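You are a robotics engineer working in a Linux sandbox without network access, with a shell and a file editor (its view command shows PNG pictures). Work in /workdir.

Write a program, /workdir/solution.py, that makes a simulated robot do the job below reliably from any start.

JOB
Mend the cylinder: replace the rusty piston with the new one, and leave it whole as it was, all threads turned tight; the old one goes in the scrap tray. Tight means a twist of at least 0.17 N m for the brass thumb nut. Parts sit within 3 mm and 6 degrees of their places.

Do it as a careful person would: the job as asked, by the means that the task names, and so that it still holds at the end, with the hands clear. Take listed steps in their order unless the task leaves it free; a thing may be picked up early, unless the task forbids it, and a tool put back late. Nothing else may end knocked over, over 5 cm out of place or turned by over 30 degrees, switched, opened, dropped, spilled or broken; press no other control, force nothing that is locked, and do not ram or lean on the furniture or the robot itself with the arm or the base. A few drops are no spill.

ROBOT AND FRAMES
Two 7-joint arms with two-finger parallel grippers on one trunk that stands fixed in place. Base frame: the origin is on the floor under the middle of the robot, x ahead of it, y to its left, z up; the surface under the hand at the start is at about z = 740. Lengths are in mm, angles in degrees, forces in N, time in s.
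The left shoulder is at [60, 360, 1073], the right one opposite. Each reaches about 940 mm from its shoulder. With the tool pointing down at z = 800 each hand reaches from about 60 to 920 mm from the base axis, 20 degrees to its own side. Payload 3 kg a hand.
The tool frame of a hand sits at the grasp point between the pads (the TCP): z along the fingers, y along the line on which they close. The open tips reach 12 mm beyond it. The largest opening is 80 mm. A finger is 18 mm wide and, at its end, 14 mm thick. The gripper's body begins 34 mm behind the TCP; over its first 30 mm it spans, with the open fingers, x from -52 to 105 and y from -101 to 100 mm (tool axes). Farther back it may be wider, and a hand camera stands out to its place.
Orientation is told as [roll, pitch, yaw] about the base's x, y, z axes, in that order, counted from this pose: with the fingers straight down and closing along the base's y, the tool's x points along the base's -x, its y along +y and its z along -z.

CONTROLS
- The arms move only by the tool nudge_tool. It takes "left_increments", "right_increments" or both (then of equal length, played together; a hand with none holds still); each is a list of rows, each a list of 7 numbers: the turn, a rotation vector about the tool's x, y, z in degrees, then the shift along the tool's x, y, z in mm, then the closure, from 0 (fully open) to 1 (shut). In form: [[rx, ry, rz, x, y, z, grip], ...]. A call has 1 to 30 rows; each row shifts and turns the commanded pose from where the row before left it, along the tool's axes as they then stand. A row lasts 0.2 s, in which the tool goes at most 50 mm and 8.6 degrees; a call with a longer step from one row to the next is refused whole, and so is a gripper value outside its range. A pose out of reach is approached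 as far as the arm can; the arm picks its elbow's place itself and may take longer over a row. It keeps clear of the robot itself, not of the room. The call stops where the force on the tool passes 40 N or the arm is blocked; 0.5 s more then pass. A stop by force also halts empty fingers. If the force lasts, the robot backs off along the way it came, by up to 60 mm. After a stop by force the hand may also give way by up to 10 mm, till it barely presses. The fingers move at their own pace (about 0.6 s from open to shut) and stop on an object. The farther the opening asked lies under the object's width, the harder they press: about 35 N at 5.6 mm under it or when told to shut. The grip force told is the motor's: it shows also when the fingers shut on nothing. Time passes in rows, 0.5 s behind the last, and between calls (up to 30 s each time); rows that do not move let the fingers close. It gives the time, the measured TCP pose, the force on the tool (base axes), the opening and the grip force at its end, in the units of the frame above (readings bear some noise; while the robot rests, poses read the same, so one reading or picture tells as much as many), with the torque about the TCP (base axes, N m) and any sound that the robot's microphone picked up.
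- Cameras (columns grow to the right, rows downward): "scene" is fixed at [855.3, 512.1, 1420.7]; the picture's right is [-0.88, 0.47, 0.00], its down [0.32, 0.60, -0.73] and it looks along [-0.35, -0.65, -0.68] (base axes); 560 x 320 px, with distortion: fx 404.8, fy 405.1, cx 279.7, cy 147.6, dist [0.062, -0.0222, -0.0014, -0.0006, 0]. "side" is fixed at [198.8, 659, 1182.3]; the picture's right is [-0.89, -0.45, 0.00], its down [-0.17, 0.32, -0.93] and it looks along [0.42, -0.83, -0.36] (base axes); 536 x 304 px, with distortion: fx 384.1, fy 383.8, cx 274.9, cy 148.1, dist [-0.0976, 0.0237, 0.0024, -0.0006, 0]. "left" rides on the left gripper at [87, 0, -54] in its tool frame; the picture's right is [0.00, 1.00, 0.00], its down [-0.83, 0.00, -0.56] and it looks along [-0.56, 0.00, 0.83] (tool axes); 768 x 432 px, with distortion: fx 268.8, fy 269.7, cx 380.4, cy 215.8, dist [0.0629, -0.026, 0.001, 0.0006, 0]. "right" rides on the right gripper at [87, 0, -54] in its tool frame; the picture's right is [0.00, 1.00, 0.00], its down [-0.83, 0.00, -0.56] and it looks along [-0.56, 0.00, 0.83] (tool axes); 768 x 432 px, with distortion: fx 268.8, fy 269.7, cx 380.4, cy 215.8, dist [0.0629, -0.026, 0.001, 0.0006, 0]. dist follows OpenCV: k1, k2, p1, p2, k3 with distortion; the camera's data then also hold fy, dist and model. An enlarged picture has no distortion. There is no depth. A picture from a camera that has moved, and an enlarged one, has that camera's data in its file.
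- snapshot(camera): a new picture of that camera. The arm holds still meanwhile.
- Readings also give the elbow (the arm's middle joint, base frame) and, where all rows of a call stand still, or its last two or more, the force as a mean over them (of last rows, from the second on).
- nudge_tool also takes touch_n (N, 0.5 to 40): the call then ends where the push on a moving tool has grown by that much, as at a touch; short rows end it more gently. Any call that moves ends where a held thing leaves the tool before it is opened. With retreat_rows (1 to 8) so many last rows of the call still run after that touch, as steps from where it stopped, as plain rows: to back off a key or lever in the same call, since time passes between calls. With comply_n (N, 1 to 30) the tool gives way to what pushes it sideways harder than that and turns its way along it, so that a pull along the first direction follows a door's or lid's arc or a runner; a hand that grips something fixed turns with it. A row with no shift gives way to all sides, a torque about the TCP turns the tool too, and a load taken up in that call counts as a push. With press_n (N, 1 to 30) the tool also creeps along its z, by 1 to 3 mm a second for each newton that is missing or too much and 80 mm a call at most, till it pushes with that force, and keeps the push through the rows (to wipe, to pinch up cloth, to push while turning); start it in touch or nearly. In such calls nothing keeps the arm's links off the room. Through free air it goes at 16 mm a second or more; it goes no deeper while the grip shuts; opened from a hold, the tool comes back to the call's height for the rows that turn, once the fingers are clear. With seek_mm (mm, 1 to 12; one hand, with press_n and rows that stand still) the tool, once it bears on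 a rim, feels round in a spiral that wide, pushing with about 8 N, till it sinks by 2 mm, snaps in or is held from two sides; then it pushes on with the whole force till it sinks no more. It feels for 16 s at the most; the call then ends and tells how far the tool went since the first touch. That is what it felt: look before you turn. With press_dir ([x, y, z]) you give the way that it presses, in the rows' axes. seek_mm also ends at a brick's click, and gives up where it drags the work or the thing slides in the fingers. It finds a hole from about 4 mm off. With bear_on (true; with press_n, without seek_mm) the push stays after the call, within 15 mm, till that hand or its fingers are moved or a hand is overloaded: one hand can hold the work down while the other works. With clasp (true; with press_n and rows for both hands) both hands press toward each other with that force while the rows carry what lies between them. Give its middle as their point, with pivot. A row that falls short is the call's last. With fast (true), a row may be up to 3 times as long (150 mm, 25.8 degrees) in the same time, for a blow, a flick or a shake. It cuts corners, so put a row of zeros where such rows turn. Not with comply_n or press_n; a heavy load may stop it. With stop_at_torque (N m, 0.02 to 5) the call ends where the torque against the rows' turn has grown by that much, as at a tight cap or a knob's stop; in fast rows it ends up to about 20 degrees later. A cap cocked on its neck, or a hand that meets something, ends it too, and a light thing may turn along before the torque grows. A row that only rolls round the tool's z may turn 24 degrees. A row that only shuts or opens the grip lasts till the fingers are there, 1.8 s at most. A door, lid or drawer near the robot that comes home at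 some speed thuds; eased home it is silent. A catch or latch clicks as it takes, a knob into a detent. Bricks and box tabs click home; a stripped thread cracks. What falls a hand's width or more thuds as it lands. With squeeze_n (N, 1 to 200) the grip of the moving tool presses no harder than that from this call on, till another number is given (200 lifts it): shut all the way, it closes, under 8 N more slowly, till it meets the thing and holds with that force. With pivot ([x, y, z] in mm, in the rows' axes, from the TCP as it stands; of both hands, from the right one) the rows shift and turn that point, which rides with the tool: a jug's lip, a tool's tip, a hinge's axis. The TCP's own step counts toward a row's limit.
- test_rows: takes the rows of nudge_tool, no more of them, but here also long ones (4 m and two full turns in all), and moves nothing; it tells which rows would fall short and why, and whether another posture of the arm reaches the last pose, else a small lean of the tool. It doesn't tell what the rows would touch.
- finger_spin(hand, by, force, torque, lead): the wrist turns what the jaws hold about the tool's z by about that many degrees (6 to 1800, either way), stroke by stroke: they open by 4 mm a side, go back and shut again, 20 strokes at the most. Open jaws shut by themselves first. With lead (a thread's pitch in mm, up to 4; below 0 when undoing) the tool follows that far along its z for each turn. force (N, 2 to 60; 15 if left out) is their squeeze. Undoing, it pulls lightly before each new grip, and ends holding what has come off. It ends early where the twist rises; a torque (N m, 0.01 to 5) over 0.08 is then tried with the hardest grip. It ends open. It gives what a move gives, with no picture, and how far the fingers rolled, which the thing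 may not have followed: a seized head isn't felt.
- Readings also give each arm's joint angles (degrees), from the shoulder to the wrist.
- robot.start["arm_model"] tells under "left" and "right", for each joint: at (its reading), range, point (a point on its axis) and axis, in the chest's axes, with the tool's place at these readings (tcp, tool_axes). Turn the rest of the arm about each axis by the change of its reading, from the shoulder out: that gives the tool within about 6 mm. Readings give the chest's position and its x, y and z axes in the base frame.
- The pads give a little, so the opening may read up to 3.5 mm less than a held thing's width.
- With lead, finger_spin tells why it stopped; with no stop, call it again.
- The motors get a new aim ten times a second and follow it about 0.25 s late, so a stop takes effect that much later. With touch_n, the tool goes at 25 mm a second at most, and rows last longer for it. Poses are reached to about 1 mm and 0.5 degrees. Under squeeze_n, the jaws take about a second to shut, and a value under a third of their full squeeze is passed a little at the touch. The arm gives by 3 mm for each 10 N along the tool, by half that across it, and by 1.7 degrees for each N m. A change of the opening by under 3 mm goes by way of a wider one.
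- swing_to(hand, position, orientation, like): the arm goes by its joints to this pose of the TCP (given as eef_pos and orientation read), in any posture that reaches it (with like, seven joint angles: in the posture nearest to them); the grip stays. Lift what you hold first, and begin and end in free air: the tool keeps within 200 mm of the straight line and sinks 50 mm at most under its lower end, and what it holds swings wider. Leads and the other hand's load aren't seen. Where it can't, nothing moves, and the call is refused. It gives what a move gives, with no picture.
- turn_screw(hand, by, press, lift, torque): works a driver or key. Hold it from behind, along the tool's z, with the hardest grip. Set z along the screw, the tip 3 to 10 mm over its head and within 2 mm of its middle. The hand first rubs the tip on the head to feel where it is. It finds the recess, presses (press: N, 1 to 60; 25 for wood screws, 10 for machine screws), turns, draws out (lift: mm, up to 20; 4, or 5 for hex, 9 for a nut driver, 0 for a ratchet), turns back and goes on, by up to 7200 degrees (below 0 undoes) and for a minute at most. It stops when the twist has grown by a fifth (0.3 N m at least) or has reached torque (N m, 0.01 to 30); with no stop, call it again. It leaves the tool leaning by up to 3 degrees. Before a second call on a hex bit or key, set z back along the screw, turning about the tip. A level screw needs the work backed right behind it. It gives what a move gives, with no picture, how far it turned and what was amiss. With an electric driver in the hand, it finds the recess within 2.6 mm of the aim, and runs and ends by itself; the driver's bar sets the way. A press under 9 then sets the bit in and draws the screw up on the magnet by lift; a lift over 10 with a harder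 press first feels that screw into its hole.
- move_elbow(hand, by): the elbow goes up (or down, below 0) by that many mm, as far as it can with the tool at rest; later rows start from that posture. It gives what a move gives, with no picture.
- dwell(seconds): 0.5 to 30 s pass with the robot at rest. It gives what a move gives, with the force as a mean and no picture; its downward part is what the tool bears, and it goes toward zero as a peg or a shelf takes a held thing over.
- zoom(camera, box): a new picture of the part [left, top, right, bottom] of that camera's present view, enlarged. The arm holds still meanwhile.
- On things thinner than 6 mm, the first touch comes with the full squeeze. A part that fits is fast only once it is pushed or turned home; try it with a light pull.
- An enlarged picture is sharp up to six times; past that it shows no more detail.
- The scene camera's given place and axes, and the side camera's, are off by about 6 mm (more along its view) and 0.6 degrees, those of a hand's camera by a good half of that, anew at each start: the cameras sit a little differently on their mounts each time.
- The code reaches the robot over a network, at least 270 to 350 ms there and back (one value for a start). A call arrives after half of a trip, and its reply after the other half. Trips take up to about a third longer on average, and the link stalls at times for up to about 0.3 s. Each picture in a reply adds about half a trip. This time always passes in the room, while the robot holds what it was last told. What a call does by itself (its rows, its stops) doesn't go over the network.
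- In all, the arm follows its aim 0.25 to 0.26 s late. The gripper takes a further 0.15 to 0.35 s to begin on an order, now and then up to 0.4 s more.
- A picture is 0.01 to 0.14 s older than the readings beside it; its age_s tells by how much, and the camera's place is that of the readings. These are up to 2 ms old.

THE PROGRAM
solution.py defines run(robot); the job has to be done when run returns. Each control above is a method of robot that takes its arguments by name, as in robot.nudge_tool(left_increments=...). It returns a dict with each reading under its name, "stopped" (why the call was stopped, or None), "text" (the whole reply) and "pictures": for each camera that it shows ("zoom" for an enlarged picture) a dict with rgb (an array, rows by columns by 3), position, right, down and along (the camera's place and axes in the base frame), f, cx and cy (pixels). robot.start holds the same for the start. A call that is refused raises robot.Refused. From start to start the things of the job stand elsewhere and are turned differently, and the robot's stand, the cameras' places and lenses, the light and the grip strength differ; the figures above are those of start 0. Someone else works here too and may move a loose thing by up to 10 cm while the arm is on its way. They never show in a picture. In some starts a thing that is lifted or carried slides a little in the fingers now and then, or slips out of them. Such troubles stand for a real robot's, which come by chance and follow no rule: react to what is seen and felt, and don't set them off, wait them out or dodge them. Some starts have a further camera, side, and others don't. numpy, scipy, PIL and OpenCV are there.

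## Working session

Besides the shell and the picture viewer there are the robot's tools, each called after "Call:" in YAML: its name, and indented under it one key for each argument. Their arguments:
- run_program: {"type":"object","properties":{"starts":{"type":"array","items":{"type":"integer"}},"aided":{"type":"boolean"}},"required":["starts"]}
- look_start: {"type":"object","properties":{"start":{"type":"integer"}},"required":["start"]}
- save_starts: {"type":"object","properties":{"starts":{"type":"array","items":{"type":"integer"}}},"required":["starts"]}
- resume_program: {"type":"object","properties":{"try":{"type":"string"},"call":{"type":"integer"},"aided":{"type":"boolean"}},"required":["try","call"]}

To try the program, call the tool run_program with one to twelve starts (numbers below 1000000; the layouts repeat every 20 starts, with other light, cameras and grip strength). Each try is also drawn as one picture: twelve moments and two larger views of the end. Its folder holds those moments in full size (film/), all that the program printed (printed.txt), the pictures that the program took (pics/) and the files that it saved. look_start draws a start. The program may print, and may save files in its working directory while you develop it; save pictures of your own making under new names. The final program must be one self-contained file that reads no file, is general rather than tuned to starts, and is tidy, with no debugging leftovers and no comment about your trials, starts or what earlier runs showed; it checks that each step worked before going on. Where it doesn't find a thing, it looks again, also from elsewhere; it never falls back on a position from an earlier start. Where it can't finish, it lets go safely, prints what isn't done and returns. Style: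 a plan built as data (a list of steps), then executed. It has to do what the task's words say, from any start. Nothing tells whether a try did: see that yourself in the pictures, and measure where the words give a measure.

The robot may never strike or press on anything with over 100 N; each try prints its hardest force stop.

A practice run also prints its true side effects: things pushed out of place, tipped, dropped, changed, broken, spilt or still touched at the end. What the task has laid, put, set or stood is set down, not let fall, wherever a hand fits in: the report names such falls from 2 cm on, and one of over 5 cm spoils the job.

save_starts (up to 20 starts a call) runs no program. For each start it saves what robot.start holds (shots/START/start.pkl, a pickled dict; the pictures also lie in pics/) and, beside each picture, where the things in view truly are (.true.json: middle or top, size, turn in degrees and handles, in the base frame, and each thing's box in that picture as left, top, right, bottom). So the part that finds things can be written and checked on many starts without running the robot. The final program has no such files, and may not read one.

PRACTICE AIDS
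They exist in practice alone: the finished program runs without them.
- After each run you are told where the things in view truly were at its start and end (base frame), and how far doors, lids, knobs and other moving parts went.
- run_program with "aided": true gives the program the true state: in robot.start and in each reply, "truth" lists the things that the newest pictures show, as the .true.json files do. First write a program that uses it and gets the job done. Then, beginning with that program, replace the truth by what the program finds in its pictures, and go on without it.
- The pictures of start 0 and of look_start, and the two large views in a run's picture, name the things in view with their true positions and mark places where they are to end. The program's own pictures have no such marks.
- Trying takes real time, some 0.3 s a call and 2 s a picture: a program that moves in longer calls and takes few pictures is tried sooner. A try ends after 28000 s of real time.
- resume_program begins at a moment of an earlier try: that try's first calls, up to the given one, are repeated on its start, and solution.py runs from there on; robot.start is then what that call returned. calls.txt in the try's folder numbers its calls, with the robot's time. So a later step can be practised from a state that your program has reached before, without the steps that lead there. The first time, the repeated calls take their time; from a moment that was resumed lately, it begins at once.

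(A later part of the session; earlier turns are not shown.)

```bash
cd /workdir && ls && wc -l src/*.py && cat build.py
```

```text
build.py
cases.pkl
dev
e_.py
ed.py
ev.py
mid.py
mkcases.py
mont.py
my
pics
pv.py
pv2.py
runs
shots
solution.py
src
src_012
src_015
src_017
src_old
start0
t1.py
t10.py
t11.py
t12.py
t13.py
t14.py
t15.py
t16.py
t17.py
t18.py
t19.py
t2.py
t20.py
t21.py
t22.py
t23.py
t24.py
t25.py
t26.py
t27.py
t28.py
t29.py
t3.py
t30.py
t31.py
t4.py
t5.py
t6.py
t7.py
t8.py
t9.py
truth.py
tt.py
  237 src/p1.py
  371 src/p2.py
  254 src/p3.py
  386 src/p4.py
  592 src/p5.py
 1840 total
"""python3 build.py [final] [from=RUN:STEP] [until=N] [extra=dev/x.py] [skip=1,2]"""
import sys,glob,pickle,base64,zlib
a=dict((x.split('=')+[1])[:2] for x in sys.argv[1:])
s=''.join(open(f).read() for f in sorted(glob.glob('src/p*.py')))
if 'final' not in a:
    s+=open('dev/harness.py').read()
    if 'from' in a:
        r,i=a['from'].split(':'); f=glob.glob(f'runs/{r}*/state_{i}.pkl')[0]; raw=open(f,'rb').read()
        s+=f'_OPT["state"]={base64.b64encode(zlib.compress(raw))!r}\n'; print(f,'call',pickle.loads(raw)[1])
    if 'until' in a: s+=f'_OPT["until"]={a["until"]}\n'
    if 'skip' in a: s+=f'_OPT["skip"]=[{a["skip"]}]\n'
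    if 'extra' in a: s+=open(a['extra']).read()
compile(s,'solution.py','exec'); open('solution.py','w').write(s); print(len(s.splitlines()),'lines')
```

```bash
cd /workdir && cat src/p1.py
```

```text
"""Mend the demonstration cylinder: swap its rusty piston for the new one.

The hand cameras are calibrated on the thumb nuts, every part is looked at
just before it is gripped or fitted, and every step checks its own result.
Lengths are in mm, angles in degrees; a pose is a 4 x 4 matrix in the base frame.
"""
from dataclasses import dataclass, replace
from itertools import permutations, product

import cv2
import numpy as np
from scipy.ndimage import map_coordinates
from scipy.optimize import least_squares
from scipy.spatial import KDTree
from scipy.spatial.transform import Rotation


class Setback(Exception):
    """A step did not work out and may be tried again."""


# ---------------------------------------------------------------- geometry

def frame(shift=(0, 0, 0), turn=(0, 0, 0)):
    """The pose with this position and this rotation vector."""
    pose = np.eye(4)
    pose[:3, :3] = cv2.Rodrigues(np.radians(np.array(turn, float)))[0]
    pose[:3, 3] = shift
    return pose


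def upright(position, yaw=0.0):
    return frame(position, (0, 0, yaw))


def raised(pose, by):
    return frame((0, 0, by)) @ pose


def inverse(pose):
    return np.linalg.inv(pose)


def apply(pose, points):
    return np.asarray(points, float) @ pose[:3, :3].T + pose[:3, 3]


def along_axes(pose, vector):
    """The parts of a vector along the x, y and z of a pose, or of many at once."""
    return np.einsum("...i,...ij->j...", vector, pose[..., :3, :3])


def unit(vectors):
    return vectors / np.linalg.norm(vectors, axis=-1, keepdims=True)


def turn_of(pose):
    return np.degrees(Rotation.from_matrix(pose[:3, :3]).as_rotvec())


def yaw_of(pose):
    return np.degrees(np.arctan2(pose[..., 1, 0] - pose[..., 0, 1], pose[..., 0, 0] + pose[..., 1, 1]))


def heading_of(pose):
    """The bearing of the x axis; unlike the yaw it also makes sense upside down."""
    return np.degrees(np.arctan2(pose[1, 0], pose[0, 0]))


def tilt_of(pose):
    return np.degrees(np.arccos(np.clip(pose[..., 2, 2], -1, 1)))


def flipped(pose, about):
    """The pose turned over, about a line along its x that lies this far up its z."""
    return pose @ frame((0, 0, 2 * about), (180, 0, 0))


def apart(one, other):
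    return np.linalg.norm(one[:3, 3] - other[:3, 3])


def turned(one, other):
    return np.linalg.norm(turn_of(inverse(one) @ other))


def nearest_angle(angle, to, period=360.0):
    return angle + period * np.round((to - angle) / period)


FINGERS_DOWN = np.diag([-1.0, 1.0, -1.0, 1.0])
TURNS = np.array([frame(turn=(0, 0, yaw)) for yaw in range(0, 360, 15)])


def tool_pose(position, yaw, lean=0.0):
    """The tool pointing down; a positive lean swings the fingers away from the camera."""
    return upright(position, yaw) @ frame(turn=(0, -lean, 0)) @ FINGERS_DOWN


def tool_yaw(tool):
    return yaw_of(tool @ FINGERS_DOWN)


def lean_of(tool):
    return 180 - tilt_of(tool)


def withdrawn(tool, by):
    return tool @ frame((0, 0, -by))


COMPASS = np.array([[np.cos(a), np.sin(a)] for a in np.radians(np.arange(0, 360, 5))])


def lathe(*profile, every=1):
    """Points on a round body with these (radius, height) circles."""
    ring = COMPASS[::every]
    return np.concatenate([np.c_[r * ring, np.full(len(ring), z)] for r, z in profile])


def slab(half_x, half_y, heights, corner=0.0):
    """Points on a box with rounded upright edges."""
    ring = np.sign(COMPASS + 1e-9) * [half_x - corner, half_y - corner] + corner * COMPASS
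    return np.concatenate([np.c_[ring, np.full(len(ring), z)] for z in heights])


def lattice(low, high, spacing=9.0):
    """Points all through the box between two corners."""
    return np.array(list(product(*(np.linspace(a, b, int(np.ceil((b - a) / spacing)) + 1) for a, b in zip(low, high)))))


def sheet(half_x, half_y, height):
    return lattice((-half_x, -half_y, height), (half_x, half_y, height))


# ---------------------------------------------------------------- the things of the job

@dataclass(frozen=True)
class Hold:
    """A place on a thing for the pads."""
    centre: tuple
    width: float
    opening: float      # of the jaws on their way to it
    short: float = 0.0  # the TCP stops this far short of the centre
    roll: float = 0.0   # about the thing's x; at 0 the jaws close along its y
    on_boss: bool = False   # whether only the fingertips have it, by a low round boss

    def grip(self, yaw, lean):
        """The thing's pose in the frame of a tool that holds it here."""
        return inverse(withdrawn(frame(self.centre, (self.roll, 0, 0)) @ tool_pose((0, 0, 0), yaw, lean), self.short))


@dataclass(frozen=True, eq=False)
class Kind:
    """A sort of thing; its origin is the middle of its foot."""
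    colour: str
    hull: np.ndarray        # its coloured patch stays inside the outline of these points
    core: np.ndarray        # and covers the outline of these
    skin: np.ndarray        # points all over it, for a hand to miss
    holds: tuple = ()       # the first is the one for fitting it
    leans: tuple = (0,)     # at which it may be gripped for that
    play: float = 8.0       # how far it can slide in the fingers and still be held
    is_round: bool = True

    @property
    def middle(self):
        return (self.hull.min(0) + self.hull.max(0)) / 2


TABLE_LEVEL = 740.0
MAT_LEVEL = TABLE_LEVEL + 12.0
LEAFLET_GAP, LEAFLET_SLOPE, LEAFLET_TOP = 20.0, np.radians(26), 1005.0  # it leans back from behind the mat
TRAY_HALF, TRAY_FLOOR = np.array([80.0, 60.0]), 4.0
BASE_PLATE = (80.0, 60.0, 14.5)     # half x, half y and height of the edges of the bare metal faces
COVER_PLATE = (58.0, 25.0, 20.0)
BASE_TOP, COVER_UNDERSIDE = 16.0, 4.0
STUD_OFFSET = 44.0                  # from the bore's axis, along the cylinder's x
PISTON_SEAT, COVER_SEAT, NUT_SEAT = 34.0, 76.0, 96.0
BARREL_TOP, STUD_TOP, ROD_TOP = 80.0, 107.0, 128.0
THREAD_LENGTH, THREAD_PITCH = 6.08, 1.0

CYLINDER_SKIN = np.concatenate([sheet(*BASE_PLATE[:2], BASE_TOP), sheet(58, 25, PISTON_SEAT), sheet(8, 45, PISTON_SEAT),
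                                lathe((25.0, BARREL_TOP), (12.0, BARREL_TOP), every=4),
                                *(lathe((3.0, STUD_TOP), every=18) + (side * STUD_OFFSET, 0, 0) for side in (-1, 1))])

NUT_RIM = ((11.8, 15.0), (12.4, 14.2))
NUT = Kind("brass", lathe(*NUT_RIM, (12.4, 4.0), (7.5, 0.0)), lathe(*NUT_RIM),
           lathe((7.5, 0.0), (12.4, 3.5), (12.4, 15.0), (4.0, 15.0), every=6),
           (*(Hold((0, 0, z), 24.4, 33.0, short) for z, short in ((9.25, 5.75), (12.0, 7.5), (7.0, 7.5))),
            *(Hold((0, 0, 7.5), 14.6, 26.0, 8.0, roll) for roll in (90, -90)), Hold((0, 0, 6.0), 24.4, 33.0, 10.0),
            *(Hold((0, 0, 7.5), 14.6, 22.0, 14.0, roll) for roll in (90, -90))))

BUSH_RIM = ((11.0, 26.0), (11.6, 25.2))
COVER = Kind("brass", lathe(*BUSH_RIM, (11.6, 20.0)), lathe(*BUSH_RIM),
             np.r_[sheet(*COVER_PLATE), sheet(*COVER_PLATE[:2], COVER_UNDERSIDE), lathe((19.0, 0.0), (11.6, 26.0), every=6)],
             (*(Hold((x, 0, 13.0), 49.6, 68.0, 8.0) for x in (0, 27, -27)),
              *(Hold((x, 0, 12.0), 15.6, 32.0, 5.0, roll) for x in (34, -34) for roll in (90, -90)),
              Hold((0, 0, 23.0), 23.0, 36.0, 9.7, on_boss=True), Hold((0, 0, 2.0), 38.0, 50.0, 10.3, 180, on_boss=True)),
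             is_round=False)

PISTON_HEAD = ((18.8, 0.0), (19.5, 0.8), (19.5, 16.2), (18.8, 17.0))
PISTON_ROD = tuple((6.0, z) for z in range(24, 95, 10))
PISTON_BODY = (lathe((19.5, 0.0), (19.5, 17.0), (12.0, 17.0), *PISTON_ROD, every=6),
               (Hold((0, 0, 72.0), 11.4, 34.0), Hold((0, 0, 39.0), 11.4, 30.0, 2.5),
                *(Hold((0, 0, 8.5), 38.6, 58.0, short) for short in (1.0, 6.0)),
                *(Hold((0, 0, 8.5), 16.6, 32.0, 21.0, roll) for roll in (90, -90))),
               (0, 12, 24, -12), 30.0)
NEW_PISTON = Kind("blue", lathe(*PISTON_HEAD), lathe(*PISTON_HEAD), *PISTON_BODY)
RUSTY_PISTON = Kind("rust", lathe(*PISTON_HEAD, (6.0, 80.0)), lathe(*PISTON_HEAD, (0.0, 79.0)), *PISTON_BODY)

TRAY = Kind("red", np.r_[slab(*TRAY_HALF - 3, (0,), 10), slab(*TRAY_HALF, (30,), 10)], lathe((5.0, 15.0)),
            np.r_[sheet(*TRAY_HALF, TRAY_FLOOR), [p for p in sheet(*TRAY_HALF, 30) if (abs(p[:2]) == TRAY_HALF).any()]],
            is_round=False)


@dataclass(eq=False)
class Thing:
    name: str
    kind: Kind
    seat: np.ndarray = None     # its place in the cylinder's frame
    entry: float = 0.0          # how far over that place it first meets the cylinder
    fitted: bool = False        # whether it is on the cylinder
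    proud: float = 0.0          # how far over its place it then sits
    pose: np.ndarray = None     # where it was last seen while loose
    sure: bool = False          # whether that pose was measured from close by


@dataclass(eq=False)
class Load:
    """One way to have a thing in the fingers."""
    thing: Thing
    hold: Hold
    grip: np.ndarray            # the thing's pose in the tool's frame
    exact: bool = False         # whether that is known well enough to fit the thing
    seen: np.ndarray = None     # the same pose as the camera last made it out
```

```bash
cd /workdir && cat src/p2.py
```

```text
# ---------------------------------------------------------------- pictures

MAT_COLOUR = np.array([0.67, 1.0, 0.97])


@dataclass
class Patch:
    """A connected area of one colour, in undistorted picture coordinates at unit distance."""
    edge: np.ndarray
    middle: np.ndarray
    area: float


def middle_and_area(outline):
    """Of an outline given in thousandths."""
    moments = cv2.moments(outline)
    area = max(moments["m00"], 1e-9)
    return np.array([moments["m10"], moments["m01"]]) / area / 1000, area / 1e6


def white_balance(picture, otherwise):
    """The gains that give the mat its own colour in this camera."""
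    pixels = picture["rgb"].reshape(-1, 3).astype(float)
    r, g, b = pixels.T
    on_mat = (g - r > 0.1 * (g + r + 10)) & (abs(b - g) < 0.15 * (b + g + 10)) & (g > 30)
    if on_mat.mean() < 0.05:
        return otherwise
    seen = np.median(pixels[on_mat], axis=0)
    return MAT_COLOUR * seen[1] / seen


def camera_pose(picture):
    pose = frame(picture["position"])
    axes = np.array([picture["right"], picture["down"], picture["along"]]).T
    pose[:3, :3] = Rotation.from_matrix(axes).as_matrix()
    return pose


class Lens:
    def __init__(self, picture):
        self.focal = np.array([picture["f"], picture.get("fy", picture["f"])], float)
        self.centre = np.array([picture["cx"], picture["cy"]], float)
        self.bend = np.array(picture.get("dist", np.zeros(5)), float)
        self.size = np.array(picture["rgb"].shape[1::-1])

    def pixels(self, points):
        """Where points, given in the camera's frame, show; far outside if they do not."""
        x, y = (points[..., i] / np.maximum(points[..., 2], 1e-3) for i in (0, 1))
        k1, k2, p1, p2, k3 = self.bend
        shrink = np.minimum(1.0, 2.0 / np.maximum(np.hypot(x, y), 1e-9))
        x, y = x * shrink, y * shrink
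        rr = x * x + y * y
        radial = 1 + rr * (k1 + rr * (k2 + rr * k3))
        bent = np.stack([x * radial + 2 * p1 * x * y + p2 * (rr + 2 * x * x),
                         y * radial + 2 * p2 * x * y + p1 * (rr + 2 * y * y)], axis=-1)
        return bent / shrink[..., None] * self.focal + self.centre

    def rays(self, pixels):
        bent = (np.asarray(pixels, float) - self.centre) / self.focal
        return cv2.undistortPoints(bent.reshape(-1, 1, 2), np.eye(3), self.bend).reshape(-1, 2)


class View:
    """A picture, reduced to two colour contrasts, with the pose of its camera."""

    def __init__(self, picture, gains, correction=np.eye(4)):
        self.lens = Lens(picture)
        self.given = camera_pose(picture)
        self.pose = self.given @ correction
        r, g, b = cv2.split(cv2.GaussianBlur((picture["rgb"] * gains).astype(np.float32), (0, 0), 0.7))
        self.warm = (r - g) / (r + g + 10)
        self.yellow = (g - b) / (g + b + 10)
        self.light = g

    def mask(self, colour, but=()):
        """Where a colour shows, outside the outlines of the point sets `but`."""
        warm, yellow = self.warm, self.yellow
        mask = {
            "mat": lambda: (warm < -0.11) & (abs(yellow) < 0.1),
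            "metal": lambda: (abs(warm + 0.01) < 0.07) & (abs(yellow) < 0.1),
            "wood": lambda: (warm > 0.03) & (yellow > 0.09),
            "brass": lambda: (yellow > np.where((self.light > 200) & (warm < 0.04), 0.17, 0.31)) & (abs(warm - 0.05) < 0.17),
            "blue": lambda: (yellow < -0.13) & (warm < -0.08),
            "red": lambda: warm > 0.33,
            "rust": lambda: (warm > 0.04) & (warm < 0.36) & (yellow > 0.04) & (yellow < 0.3) & (yellow < 1.4 * warm),
        }[colour]().astype(np.uint8)
        for points in but:
            pixels = self.lens.pixels(apply(inverse(self.pose), points))
            cv2.fillConvexPoly(mask, cv2.convexHull(np.clip(pixels, -1e4, 1e4).round().astype(np.int32)), 0)
        return mask

    def sample(self, image, points, outside=np.nan):
        """The values of an image of this view at points in the room."""
        pixels = self.lens.pixels(apply(inverse(self.pose), points))
        return map_coordinates(image.astype(np.float32), [pixels[..., 1], pixels[..., 0]], order=1, cval=outside)

    def at_height(self, ray, height):
        direction = self.pose[:3, :3] @ [*ray, 1.0]
        return self.pose[:3, 3] + direction * (height - self.pose[2, 3]) / min(direction[2], -1e-3)

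    def flattened(self, points):
        """Points in the room as undistorted picture coordinates."""
        local = apply(inverse(self.pose), points)
        return local[:, :2] / np.maximum(local[:, 2:], 1e-3)

    def patches(self, colour, near, but=()):
        """The patches of a colour; gaps and specks of 2 mm at the point `near` are smoothed away."""
        scale = self.lens.focal[0] / max(apply(inverse(self.pose), near)[2], 60.0)
        brush = cv2.getStructuringElement(cv2.MORPH_ELLIPSE, (2 * int(1.2 * scale + 0.5) + 1,) * 2)
        mask = cv2.morphologyEx(cv2.morphologyEx(self.mask(colour, but), cv2.MORPH_CLOSE, brush), cv2.MORPH_OPEN, brush)
        found = []
        for contour in cv2.findContours(mask, cv2.RETR_EXTERNAL, cv2.CHAIN_APPROX_NONE)[0]:
            if len(contour) < 12:
                continue
            hull = cv2.convexHull(contour)
            points = contour[::max(1, len(contour) // 150), 0].astype(float)
            inside = np.all((points > 1) & (points < self.lens.size - 2), axis=1)
            outer = np.array([cv2.pointPolygonTest(hull, tuple(p), True) < 1 + 0.4 * scale for p in points])
            if (inside & outer).sum() < 8:
                continue
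            points = points[inside & outer]
            outward = points - hull[:, 0].mean(0)
            points += 0.5 * outward / np.maximum(np.linalg.norm(outward, axis=1, keepdims=True), 1)
            outline = self.lens.rays(hull[:, 0]).astype(np.float32) * 1000
            found.append(Patch(self.lens.rays(points), *middle_and_area(outline)))
        return found

    def silhouette(self, points):
        """The outline of points in the room, in thousandths of undistorted picture coordinates."""
        return cv2.convexHull(self.flattened(points).astype(np.float32) * 1000)

    def match(self, patch, kind, pose):
        """How many mm a patch lies from where a thing would show, and what share of its area it has."""
        middle, area = middle_and_area(self.silhouette(apply(pose, kind.hull)))
        depth = apply(inverse(self.pose) @ pose, kind.middle)[2]
        return np.linalg.norm(patch.middle - middle) * abs(depth), patch.area / area

    def patch_of(self, kind, pose, within, but=()):
        """The patch that shows a thing expected at this pose, or None."""
        matches = [(*self.match(patch, kind, pose), patch)
                   for patch in self.patches(kind.colour, apply(pose, kind.middle), but)]
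        matches = [(distance, patch) for distance, share, patch in matches if distance < within and 0.4 < share < 2.2]
        return min(matches, key=lambda match: match[0])[1] if matches else None

    def sightings(self, kind, but):
        """Poses of all that could be this kind of thing standing on the mat, with their patches."""
        found = [(upright(self.at_height(patch.middle, MAT_LEVEL + kind.middle[2]) - kind.middle), patch)
                 for patch in self.patches(kind.colour, self.at_height((0, 0), MAT_LEVEL), but)]
        return [(pose, patch) for pose, patch in found if 0.45 < self.match(patch, kind, pose)[1] < 2.0]


def outline_miss(camera, edge, kind, pose):
    """By what angle, in radians, each ray of a patch's edge misses the outline of a thing."""
    def beyond(points):
        local = apply(inverse(camera) @ pose, points)
        flat = local[:, :2] / np.maximum(local[:, 2:], 1.0)
        corners = flat[cv2.convexHull(flat.astype(np.float32), returnPoints=False)[:, 0]]
        normals = (np.roll(corners, -1, axis=0) - corners) @ [[0, -1], [1, 0]]
        normals /= np.linalg.norm(normals, axis=1, keepdims=True) + 1e-12
        return (edge @ normals.T - (corners * normals).sum(1)).max(1)
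    return np.maximum(beyond(kind.hull), 0) + np.minimum(beyond(kind.core), 0)


def solve(misses, patches, spread, tolerance):
    """The values near zero that fit most misses to this tolerance, and the typical miss that is left.

    Errors along an edge hang together, so a patch counts as eight measurements.
    """
    def descend(start, scale):
        def residuals(values):
            miss = misses(values * spread)
            softened = np.sign(miss) * scale * np.sqrt(np.log1p((miss / scale) ** 2))
            return np.r_[softened * np.sqrt(8 * patches / len(miss)) / tolerance, values]
        return least_squares(residuals, start, ftol=1e-3, xtol=1e-4, max_nfev=25)

    zero = np.zeros(len(spread))
    best = min((descend(start, tolerance) for start in (zero, descend(zero, 30 * tolerance).x)), key=lambda fit: fit.cost)
    return best.x * spread, np.percentile(abs(misses(best.x * spread)), 70)


def fit_outline(kind, seen, guess, spread, tolerance=0.3, axes=None):
    """Fit a pose to (view, patch) pairs; gives it and the typical miss in mm.

    `spread` says how far it may stray from the guess: three shifts and three turns
    in the frame `axes`, else in the thing's own about its middle; 0 holds one fast.
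    """
    spread = np.array(spread, float)
    axes = guess @ frame(kind.middle) if axes is None else axes
    within = inverse(axes) @ guess
    ranges = [apart(view.pose, guess @ frame(kind.middle)) for view, _ in seen]

    def pose_at(values):
        change = np.zeros(6)
        change[spread > 0] = values
        return axes @ frame(change[:3], change[3:]) @ within

    def misses(values):
        return np.concatenate([distance * outline_miss(view.pose, patch.edge, kind, pose_at(values))
                               for (view, patch), distance in zip(seen, ranges)])

    values, miss = solve(misses, len(seen), spread[spread > 0], tolerance)
    return pose_at(values), miss


def enclosing(kind, view, patch, guess):
    """The upright pose nearest to a guess whose outline takes in a patch, which may be partly hidden; None if it cannot."""
    pose, _ = fit_outline(kind, [(view, patch)], guess, (50, 50, 0, 0, 0, 90), 1.0)
    spill = apart(view.pose, pose) * np.percentile(outline_miss(view.pose, patch.edge, kind, pose), 90)
    return pose if spill < 4 else None


def fit_cameras(seen, cylinder):
    """Fit the cameras' mounting errors and the cylinder's pose to (camera, view, patch, nut) sightings."""
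    cameras = sorted({camera for camera, *_ in seen})

    def unpack(values):
        corrections = {camera: frame(v[:3], v[3:]) for camera, v in zip(cameras, values[3:].reshape(-1, 6))}
        return corrections, cylinder @ upright((*values[:2], 0), values[2])

    def misses(values):
        corrections, pose = unpack(values)
        return np.concatenate([apart(view.given, cylinder @ nut.seat)
                               * outline_miss(view.given @ corrections[camera], patch.edge[::3], NUT, pose @ nut.seat)
                               for camera, view, patch, nut in seen])

    values, miss = solve(misses, len(seen), np.array([15, 15, 3] + [4, 4, 4, 0.4, 0.4, 0.4] * len(cameras)), 0.2)
    return (*unpack(values), miss)


def crossing(seen):
    """The point nearest to the rays through the middles of (view, patch) pairs."""
    matrix, vector = np.zeros((3, 3)), np.zeros(3)
    for view, patch in seen:
        ray = view.pose[:3, :3] @ [*patch.middle, 1.0]
        across = np.eye(3) - np.outer(ray, ray) / (ray @ ray)
        matrix, vector = matrix + across, vector + across @ view.pose[:3, 3]
    return np.linalg.solve(matrix, vector)


def search_plate(view, plate, xs, ys, yaws=range(0, 180, 4), but=()):
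    """The likeliest pose of a bare metal rectangle on the mat, from a grid of poses; None if there is none."""
    half_x, half_y, top = plate
    cell = xs[1] - xs[0]
    points = np.stack(np.meshgrid(xs, ys, [MAT_LEVEL + top], indexing="ij"), axis=-1)[:, :, 0]
    mat, metal = (view.sample(view.mask(colour, but), points, 0.0) for colour in ("mat", "metal"))
    count = int((np.hypot(half_x, half_y) + 12) / cell)
    u, v = np.meshgrid(*[np.arange(-count, count + 1) * cell] * 2, indexing="ij")
    best = (None, 0.5)
    for yaw in yaws:
        c, s = np.cos(np.radians(yaw)), np.sin(np.radians(yaw))
        out = np.maximum(abs(c * u + s * v) - half_x, abs(c * v - s * u) - half_y)
        inner, outer = ((ring / ring.sum()).astype(np.float32) for ring in ((out < 0) & (out > -10), (out > 0) & (out < 10)))
        score = (cv2.filter2D(metal - mat, -1, inner, borderType=cv2.BORDER_CONSTANT)
                 + cv2.filter2D(mat - metal, -1, outer, borderType=cv2.BORDER_CONSTANT)) / 2
        i, j = np.unravel_index(score.argmax(), score.shape)
        if score[i, j] > best[1]:
            best = (upright((xs[i], ys[j], MAT_LEVEL), yaw), score[i, j])
    return best[0]


def plate_edges(plate, spacing):
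    """Spots along the four edges of a rectangle, and the outward direction at each."""
    edges = np.array([np.roll([(sign * plate[axis], along), (sign, 0)], axis, axis=1) for axis in (0, 1) for sign in (-1, 1)
                      for along in np.arange(5 - plate[1 - axis], plate[1 - axis] - 4, spacing)])
    return edges[:, 0], edges[:, 1]


def fit_plate(view, plate, guess, screen=None):
    """Fit an upright pose to the edges where a metal rectangle meets the mat; None if too few show.

    Edges behind or right beside the outline of the points `screen` do not count.
    """
    (spots, normals), top = plate_edges(plate, 2.0), plate[2]
    if screen is not None:
        outline = view.silhouette(screen)
        rays = view.flattened(apply(guess, np.c_[spots, np.full(len(spots), top)]))
        shown = [cv2.pointPolygonTest(outline, tuple(1000 * ray), True) < -35 for ray in rays]
        spots, normals = spots[shown], normals[shown]
    slopes = np.c_[normals, np.radians(spots[:, 0] * normals[:, 1] - spots[:, 1] * normals[:, 0]), np.ones(len(spots))]
    pose = guess
    for span in (9.0, 5.0, 3.5):
        lines = spots[:, None] + normals[:, None] * np.linspace(-span, span, 41)[:, None]
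        warm = view.sample(view.warm, apply(pose, np.dstack([lines, np.full(lines.shape[:2], top)])))
        inner, outer = warm[:, :5].mean(1), warm[:, -5:].mean(1)
        clear = np.isfinite(warm).all(1) & (abs(inner + 0.01) < 0.065) & (outer < -0.12)
        if clear.sum() < 20:
            return None
        share = (warm[clear] - outer[clear, None]) / (inner - outer)[clear, None]
        edge = span * (2 * np.clip((share - 0.3) / 0.4, 0, 1).mean(1) - 1)
        fit = least_squares(lambda v: np.r_[slopes[clear] @ v - edge, 3 * (v[3] - 0.3)], np.zeros(4),
                            loss="cauchy", f_scale=span / 12)
        pose = pose @ upright((*fit.x[:2], 0), fit.x[2])
    agreeing = abs(normals[clear][abs(fit.fun[:-1]) < 0.6]).sum(0)
    return pose if agreeing.min() >= 10 and agreeing.sum() >= 0.3 * len(spots) else None


def lying(middle, kind, yaw, tilt):
    """The pose of a thing whose middle is at a point and whose axis tilts toward a bearing."""
    return upright(middle, yaw) @ frame(turn=(0, tilt, 0)) @ frame(-kind.middle)


def with_level_y(pose, kind):
    """The same pose of a round thing, turned about its axis until its y axis is level."""
    return lying(apply(pose, kind.middle), kind, np.degrees(np.arctan2(pose[1, 2], pose[0, 2])), tilt_of(pose))


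def measure(kind, seen):
    """The pose of a thing that shows in several close views, however it lies; None if it is something else."""
    middle, whole = crossing(seen), replace(kind, core=kind.hull) if kind.colour == "brass" else kind
    pose, miss = fit_outline(whole, seen, lying(middle, kind, 0, 0), (20, 20, 20, 0, 0, 0))
    if miss > 0.5:
        pose, miss = min((fit_outline(whole, seen, lying(middle, kind, yaw, tilt), (20, 20, 20, 60, 60, 0))
                          for yaw in range(0, 360, 60) for tilt in (30, 80)), key=lambda fit: fit[1])
    if miss > 1.5:
        return None
    views = [view for view, _ in seen]
    if kind is NEW_PISTON:
        pose = max(pose, flipped(pose, kind.middle[2]), key=lambda pose: rod_shows(views, pose))
    if kind is NUT:
        pose = max(pose, flipped(pose, kind.holds[0].centre[2]), key=lambda pose: bore_shows(views, pose))
    if kind is not COVER:
        return with_level_y(pose, kind)
    pose = max(pose, flipped(pose, kind.middle[2]), key=lambda pose: sum(apply(inverse(pose), view.pose[:3, 3])[2] for view in views))
    poses = pose @ np.array([frame(turn=(0, 0, turn)) for turn in range(0, 180, 2)])
    return fit_cover(views, poses[edge_contrast(views, poses, 2.0).argmax()], (0.5, 0.5, 0.7, 8, 8, 4))


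def rod_shows(views, pose):
    """How well the views bear out a piston's rod at this pose."""
    rod = apply(pose, [(0, 0, z) for z in range(30, 90, 4)])
    return (rod[:, 2].min() > TABLE_LEVEL) + np.mean([view.sample(view.mask("metal"), rod, 0.0) for view in views])


def bore_shows(views, pose):
    """How much darker than the face round it a nut's bore is at this pose, at the end that each view has."""
    def contrast(view):
        end = NUT_RIM[0][1] * (apply(inverse(pose), view.pose[:3, 3])[2] > 0)
        bore, face = (view.sample(view.light, apply(pose, lathe((radius, end))), 0.0).mean() for radius in (2.2, 5.2))
        return (face - bore) / (face + bore + 1)
    return sum(map(contrast, views))


def edge_contrast(views, poses, gap):
    """For each of several poses of the cover, how well the edges of the face in sight stand out across this gap."""
    spots, normals = plate_edges(COVER_PLATE, 4.0)
    total = 0.0
    for view in views:
        face = COVER_PLATE[2] if apply(inverse(poses[0]), view.pose[:3, 3])[2] > 0 else COVER_UNDERSIDE
        pairs = [np.c_[spots + side * gap * normals, np.full(len(spots), face), np.ones(len(spots))] for side in (-1, 1)]
        points = np.einsum("pij,snj->spni", poses[:, :3], pairs)
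        for image, most in ((view.warm, 0.12), (view.light, 25.0)):
            inner, outer = view.sample(image, points)
            total += np.minimum(np.nan_to_num(abs(inner - outer)) / most, 1).mean(1)
    return total


def cover_shows(views, pose, gap):
    return edge_contrast(views, pose[None], gap)[0] > 0.9 * len(views)


def fit_cover(views, guess, spread):
    """The pose that best fits the edges of the cover's plate, by ever narrower rounds of guesses; None if none does."""
    def pose_at(values):
        return guess @ frame(COVER.middle + values[:3], values[3:]) @ frame(-COVER.middle)

    chance, mean = np.random.default_rng(0), np.zeros(6)
    for gap in np.geomspace(3.5, 1.0, 12):
        guesses = chance.normal(mean, spread, (800, 6))
        best = guesses[np.argsort(-edge_contrast(views, np.array([pose_at(values) for values in guesses]), gap))[:30]]
        mean, spread = best.mean(0), 1.4 * best.std(0)
    return pose_at(mean) if cover_shows(views, pose_at(mean), 1.5) else None
```

```bash
cd /workdir && cat src/p3.py
```

```text
# ---------------------------------------------------------------- an arm

FINGER_LENGTH, BODY_BEHIND = 12.0, 34.0     # from the TCP
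HAND_RADIUS = 146.0                         # swept by the gripper's body as it rolls
WRIST_BEHIND, WRIST_ASIDE = 207.0, 88.0     # from the TCP
UPPER_ARM, FOREARM, FOREARM_KINK = 327.0, 393.0, np.radians(12.1)
WRIST_NEAR, WRIST_REACH = 275.0, 700.0      # from the shoulder
LEAST_BEND = 10.0                           # a straighter wrist flips over
MOST_SWIVEL = 125.0                         # of the first joint, which wanders while the upper arm is upright
ROLL_MIDDLE, ROLL_STROKE = -45.0, 288.0     # of the last joint
OVER_THINGS = 1010.0


def hand_boxes(opening, closing_to=None):
    """Wrist, body, camera and fingers as boxes in the tool's frame, by their lowest and highest corners."""
    inner = (closing_to or opening) / 2
    boxes = [[(-65, -65, -260), (65, 65, -150)], [(-52, -101, -150), (52, 101, -44)],
             [(-33, -94, -44), (33, 94, -BODY_BEHIND)], [(52, -32, -120), (98, 32, -48)]]
    for half, thick, back, front in ((9.5, 15, -12, FINGER_LENGTH), (14, 32, -BODY_BEHIND, -12)):
        boxes += [[(-half, inner, back), (half, opening / 2 + thick, front)],
                  [(-half, -opening / 2 - thick, back), (half, -inner, front)]]
    return np.array(boxes)


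def hand_points(opening, closing_to=None, spacing=9.0):
    return np.concatenate([lattice(*box, spacing) for box in hand_boxes(opening, closing_to)])


def corners_of(boxes):
    return np.array([list(product(*box.T)) for box in boxes])


def gap_to(boxes, points):
    """The smallest gap between boxes and points."""
    middles, halves = boxes.mean(1).T[..., None], np.ptp(boxes, axis=1).T[..., None] / 2
    return (abs(np.ascontiguousarray(points.T)[:, None] - middles) - halves).max(0).min()


class Arm:
    """One arm with its gripper and hand camera."""

    def __init__(self, robot, name):
        self.robot, self.name = robot, name
        self.side = 1 if name == "right" else -1
        start = robot.start
        self.shoulder = np.add(start["chest position"], start["arm_model"][name]["point"][1])
        self.rest = tool_pose((350, -480 * self.side, 1100), 0)
        self.easy_joints = start[f"{name}_joint angles"]
        self.read(start)
        self.closure = 1 - min(self.opening, 80.0) / 80
        picture = start["pictures"][name]
        self.lens, self.gains = Lens(picture), white_balance(picture, np.ones(3))
        self.mounts = [inverse(self.pose) @ camera_pose(picture)]
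        self.correction = np.eye(4)     # of the camera's given pose
        self.load = None
        self.stuck = False              # whether its posture has held up a move

    def read(self, reply):
        def reading(key):
            return reply[f"{self.name}_{key}"]
        self.pose = frame(reading("eef_pos"))
        self.pose[:3, :3] = Rotation.from_euler("xyz", reading("orientation"), degrees=True).as_matrix()
        self.pose = self.pose @ FINGERS_DOWN
        self.force = np.array(reply.get(f"{self.name}_mean force", reading("ft_force")))
        self.twist = -self.pose[:3, 2] @ reading("wrist_torque")    # against a clockwise roll
        self.opening = reading("opening")
        self.swivel, *_, self.roll = reading("joint angles")

    @property
    def mount(self):
        """The camera's given pose in the tool's frame, averaged over all looks."""
        return np.mean(self.mounts, axis=0)

    def look(self, points=None, margin=10.0):
        """A view through the hand camera, enlarged round these points if any are given."""
        if points is None:
            picture = self.robot.snapshot(camera=self.name)["pictures"][self.name]
            self.gains = white_balance(picture, self.gains)
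        else:
            local = apply(inverse(self.pose @ self.mount @ self.correction), points)
            pixels = self.lens.pixels(local)
            border = margin * self.lens.focal[0] / max(local[:, 2].min(), 50.0)
            low = np.clip(pixels.min(0) - border, 0, self.lens.size - 40)
            high = np.clip(pixels.max(0) + border, low + 38, self.lens.size - 1)
            picture = self.robot.zoom(camera=self.name, box=[int(v) for v in (*low, *high)])["pictures"]["zoom"]
        view = View(picture, self.gains, self.correction)
        self.mounts.append(inverse(self.pose) @ view.given)
        self.pose[:3, 3] = apply(view.given, inverse(self.mount)[:3, 3])
        return view

    # ---- reach

    def bearing(self, point):
        offset = point - self.shoulder
        return np.degrees(np.arctan2(offset[..., 1], offset[..., 0]))

    def forearm(self, tool):
        """The forearm's direction with the elbow up, and by how many degrees the wrist or elbow is then cramped."""
        z = tool[..., :3, 2]
        hub = tool[..., :3, 3] - WRIST_BEHIND * z - self.shoulder
        aside = unit(np.cross(z, np.cross(unit(hub * (1, 1, 0)) - (0, 0, 0.6), z)))
        wrist = hub - WRIST_ASIDE * aside
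        span = np.linalg.norm(wrist, axis=-1, keepdims=True)
        fold = np.arccos(np.clip((FOREARM ** 2 + span ** 2 - UPPER_ARM ** 2) / (2 * FOREARM * span), -1, 1))
        pitch = np.arcsin(wrist[..., 2:] / span) - fold - FOREARM_KINK
        forearm = np.cos(pitch) * unit(wrist * (1, 1, 0)) + np.sin(pitch) * (0, 0, 1)
        bend = np.degrees(np.arcsin(np.clip((forearm * aside).sum(-1), -1, 1)))
        return forearm, np.maximum(LEAST_BEND - bend, (WRIST_NEAR - span[..., 0]) / 5)

    def middle_yaw(self, tool):
        """The yaw at which the last joint is in the middle of its range, for a tool at this place and lean."""
        x, y, _ = along_axes(tool, np.cross(self.forearm(tool)[0], tool[..., :3, 2]))
        yaw = tool_yaw(tool) + np.degrees(np.arctan2(x, y))
        return nearest_angle(yaw, self.bearing(tool[..., :3, 3])) - self.side * ROLL_MIDDLE

    def yaw(self):
        """The tool's yaw, counted on through whole turns as the last joint has it."""
        return nearest_angle(tool_yaw(self.pose), self.middle_yaw(self.pose) - self.side * (self.roll - ROLL_MIDDLE))

    def roll_room(self, way):
        """How far the tool can still roll clockwise (way 1) or the other way (-1)."""
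        return ROLL_STROKE / 2 + way * (self.yaw() - self.middle_yaw(self.pose))

    def overreach(self, tool):
        """By how many mm a pose lies beyond comfortable reach."""
        x, y, z = along_axes(tool, self.shoulder - tool[..., :3, 3])
        return np.hypot(z + WRIST_BEHIND, np.hypot(x, y) - WRIST_ASIDE) - WRIST_REACH

    def strain(self, tool, wound=0.0):
        """How ill a pose suits the arm, which is best wound this far back from the middle of its clockwise roll."""
        roll = nearest_angle(tool_yaw(tool) - self.middle_yaw(tool), 0)
        overreach, cramp = self.overreach(tool), self.forearm(tool)[1]
        return np.where((overreach > 0) | (cramp > 0) | (abs(roll) > max(130, wound + 6)), np.inf,
                        abs(roll - wound) / 120 + np.maximum(0, overreach + 50) / 40 + np.maximum(0, cramp + 12) / 8)

    def within_reach(self, tool):
        """A high, upright pose, shifted to or from the shoulder as far as the arm needs."""
        while self.overreach(tool) > 0 or self.forearm(tool)[1] > 0:
            tool = frame(unit((self.shoulder - tool[:3, 3]) * (1, 1, 0)) * 5 * np.sign(self.overreach(tool))) @ tool
        return tool

    # ---- moving

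    def row(self, turn=(0, 0, 0), shift=(0, 0, 0)):
        return [*map(float, turn), *map(float, shift), float(self.closure)]

    def jaw_rows(self, opening):
        self.closure = 1 - opening / 80
        return [self.row()]

    def roll_rows(self, angle, step=24.0):
        count = int(np.ceil(abs(angle) / step))
        return [self.row(turn=(0, 0, angle / count)) for _ in range(count)]

    def path(self, targets, step):
        """Poses a row apart on straight moves through the targets; a wide turn goes the way that the last joint allows."""
        poses, first = [self.pose], self.yaw()
        for target in targets:
            here = poses[-1]
            last = nearest_angle(tool_yaw(target), first)
            if abs(last - first) > 10:
                last = nearest_angle(last, self.middle_yaw(target))
            lean = frame(turn=(0, 0, -first)) @ here
            change = turn_of(inverse(lean) @ frame(turn=(0, 0, -last)) @ target)
            angle = abs(last - first) + np.linalg.norm(change)
            count = max(1, int(np.ceil(max(apart(here, target) / step, angle / 8))))
            for share in np.arange(1, count + 1) / count:
                pose = frame(turn=(0, 0, first + share * (last - first))) @ lean @ frame(turn=share * change)
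                pose[:3, 3] = here[:3, 3] + share * (target[:3, 3] - here[:3, 3])
                poses.append(pose)
            first = last
        return poses

    def rows_through(self, targets, step):
        poses = self.path(targets, step)
        steps = [inverse(a) @ b for a, b in zip(poses, poses[1:])]
        return [self.row(turn_of(s), s[:3, 3]) for s in steps]

    def play(self, rows, **options):
        """Run rows; gives the reason if they were stopped. Notices a lost load."""
        stopped = None
        for first in range(0, len(rows), 30):
            reply = self.robot.nudge_tool(**{f"{self.name}_increments": rows[first:first + 30]}, **options)
            self.read(reply)
            stopped = reply["stopped"]
            if self.load:
                self.load.thing.pose = self.pose @ self.load.grip
                if self.opening < self.load.hold.width - 4 or "left the tool" in (stopped or ""):
                    self.lose_load()
            if stopped:
                break
        return stopped

    def lose_load(self):
        lost, self.load = self.load.thing, None
        lost.sure = False
        raise Setback(f"the {lost.name} slipped out of the fingers")

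    def set_jaws(self, opening, **options):
        self.play(self.jaw_rows(opening), **options)

    def glide(self, targets, step=35.0):
        """Move through free air."""
        stopped = self.play(self.rows_through(targets, step))
        if stopped or apart(self.pose, targets[-1]) > 12 or turned(self.pose, targets[-1]) > 8:
            self.stuck = True
            raise Setback(f"the {self.name} arm did not get where it was going")

    def move(self, *targets, step=35.0):
        """Move through free air, with a pause at each corner so that it is not cut."""
        self.glide(np.repeat(targets, 2, axis=0)[:-1], step)

    def creep(self, target, force=6.0, step=5.0):
        """Move slowly until something is touched; gives whether it was."""
        return bool(self.play(self.rows_through([target], step), touch_n=force))

    def approach(self, target):
        """Creep to a pose where nothing should be in the way, and take out most of the error that is left."""
        for _ in range(4):
            error = target[:3, 3] - self.pose[:3, 3]
            way = np.linalg.norm(error * (1, 1, 0.6))
            if way < 1.0 and turned(self.pose, target) < 1.0:
                break
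            short = 14 * unit(error) if way > 15 else 0.3 * error * (way < 4)
            if self.creep(frame(-short) @ target):
                if apart(self.pose, target) > 3:
                    raise Setback(f"something is in the way of the {self.name} hand")
                break

    def feel_for_hole(self):
        """Press the load down lightly and circle with it until it sinks in."""
        self.play([self.row()] * 3, press_n=8.0, seek_mm=4.0, press_dir=(-self.pose[2, :3]).tolist())

    def rise(self, height):
        if self.pose[2, 3] < height - 3:
            self.move(raised(self.pose, height - self.pose[2, 3]), step=20.0)

    def unknot(self):
        """Leave a bad posture: elbow and hand up, toward the rest pose as far as that goes, and the rest by the joints."""
        self.stuck = False
        for _ in range(3):
            if self.pose[2, 3] < OVER_THINGS - 15:
                self.read(self.robot.move_elbow(hand=self.name, by=150))
                self.play(self.rows_through([raised(self.pose, OVER_THINGS - self.pose[2, 3])], 20.0))
        self.rise(OVER_THINGS - 15)
        self.play(self.rows_through([self.rest], 35.0))
        self.read(self.robot.swing_to(hand=self.name, position=self.rest[:3, 3].tolist(), orientation=[0, 0, 0],
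                                      like=list(self.easy_joints)))

    def go_to_rest(self):
        if apart(self.pose, self.rest) > 20:
            self.move(raised(self.pose, max(0, OVER_THINGS - self.pose[2, 3])), self.rest)
```

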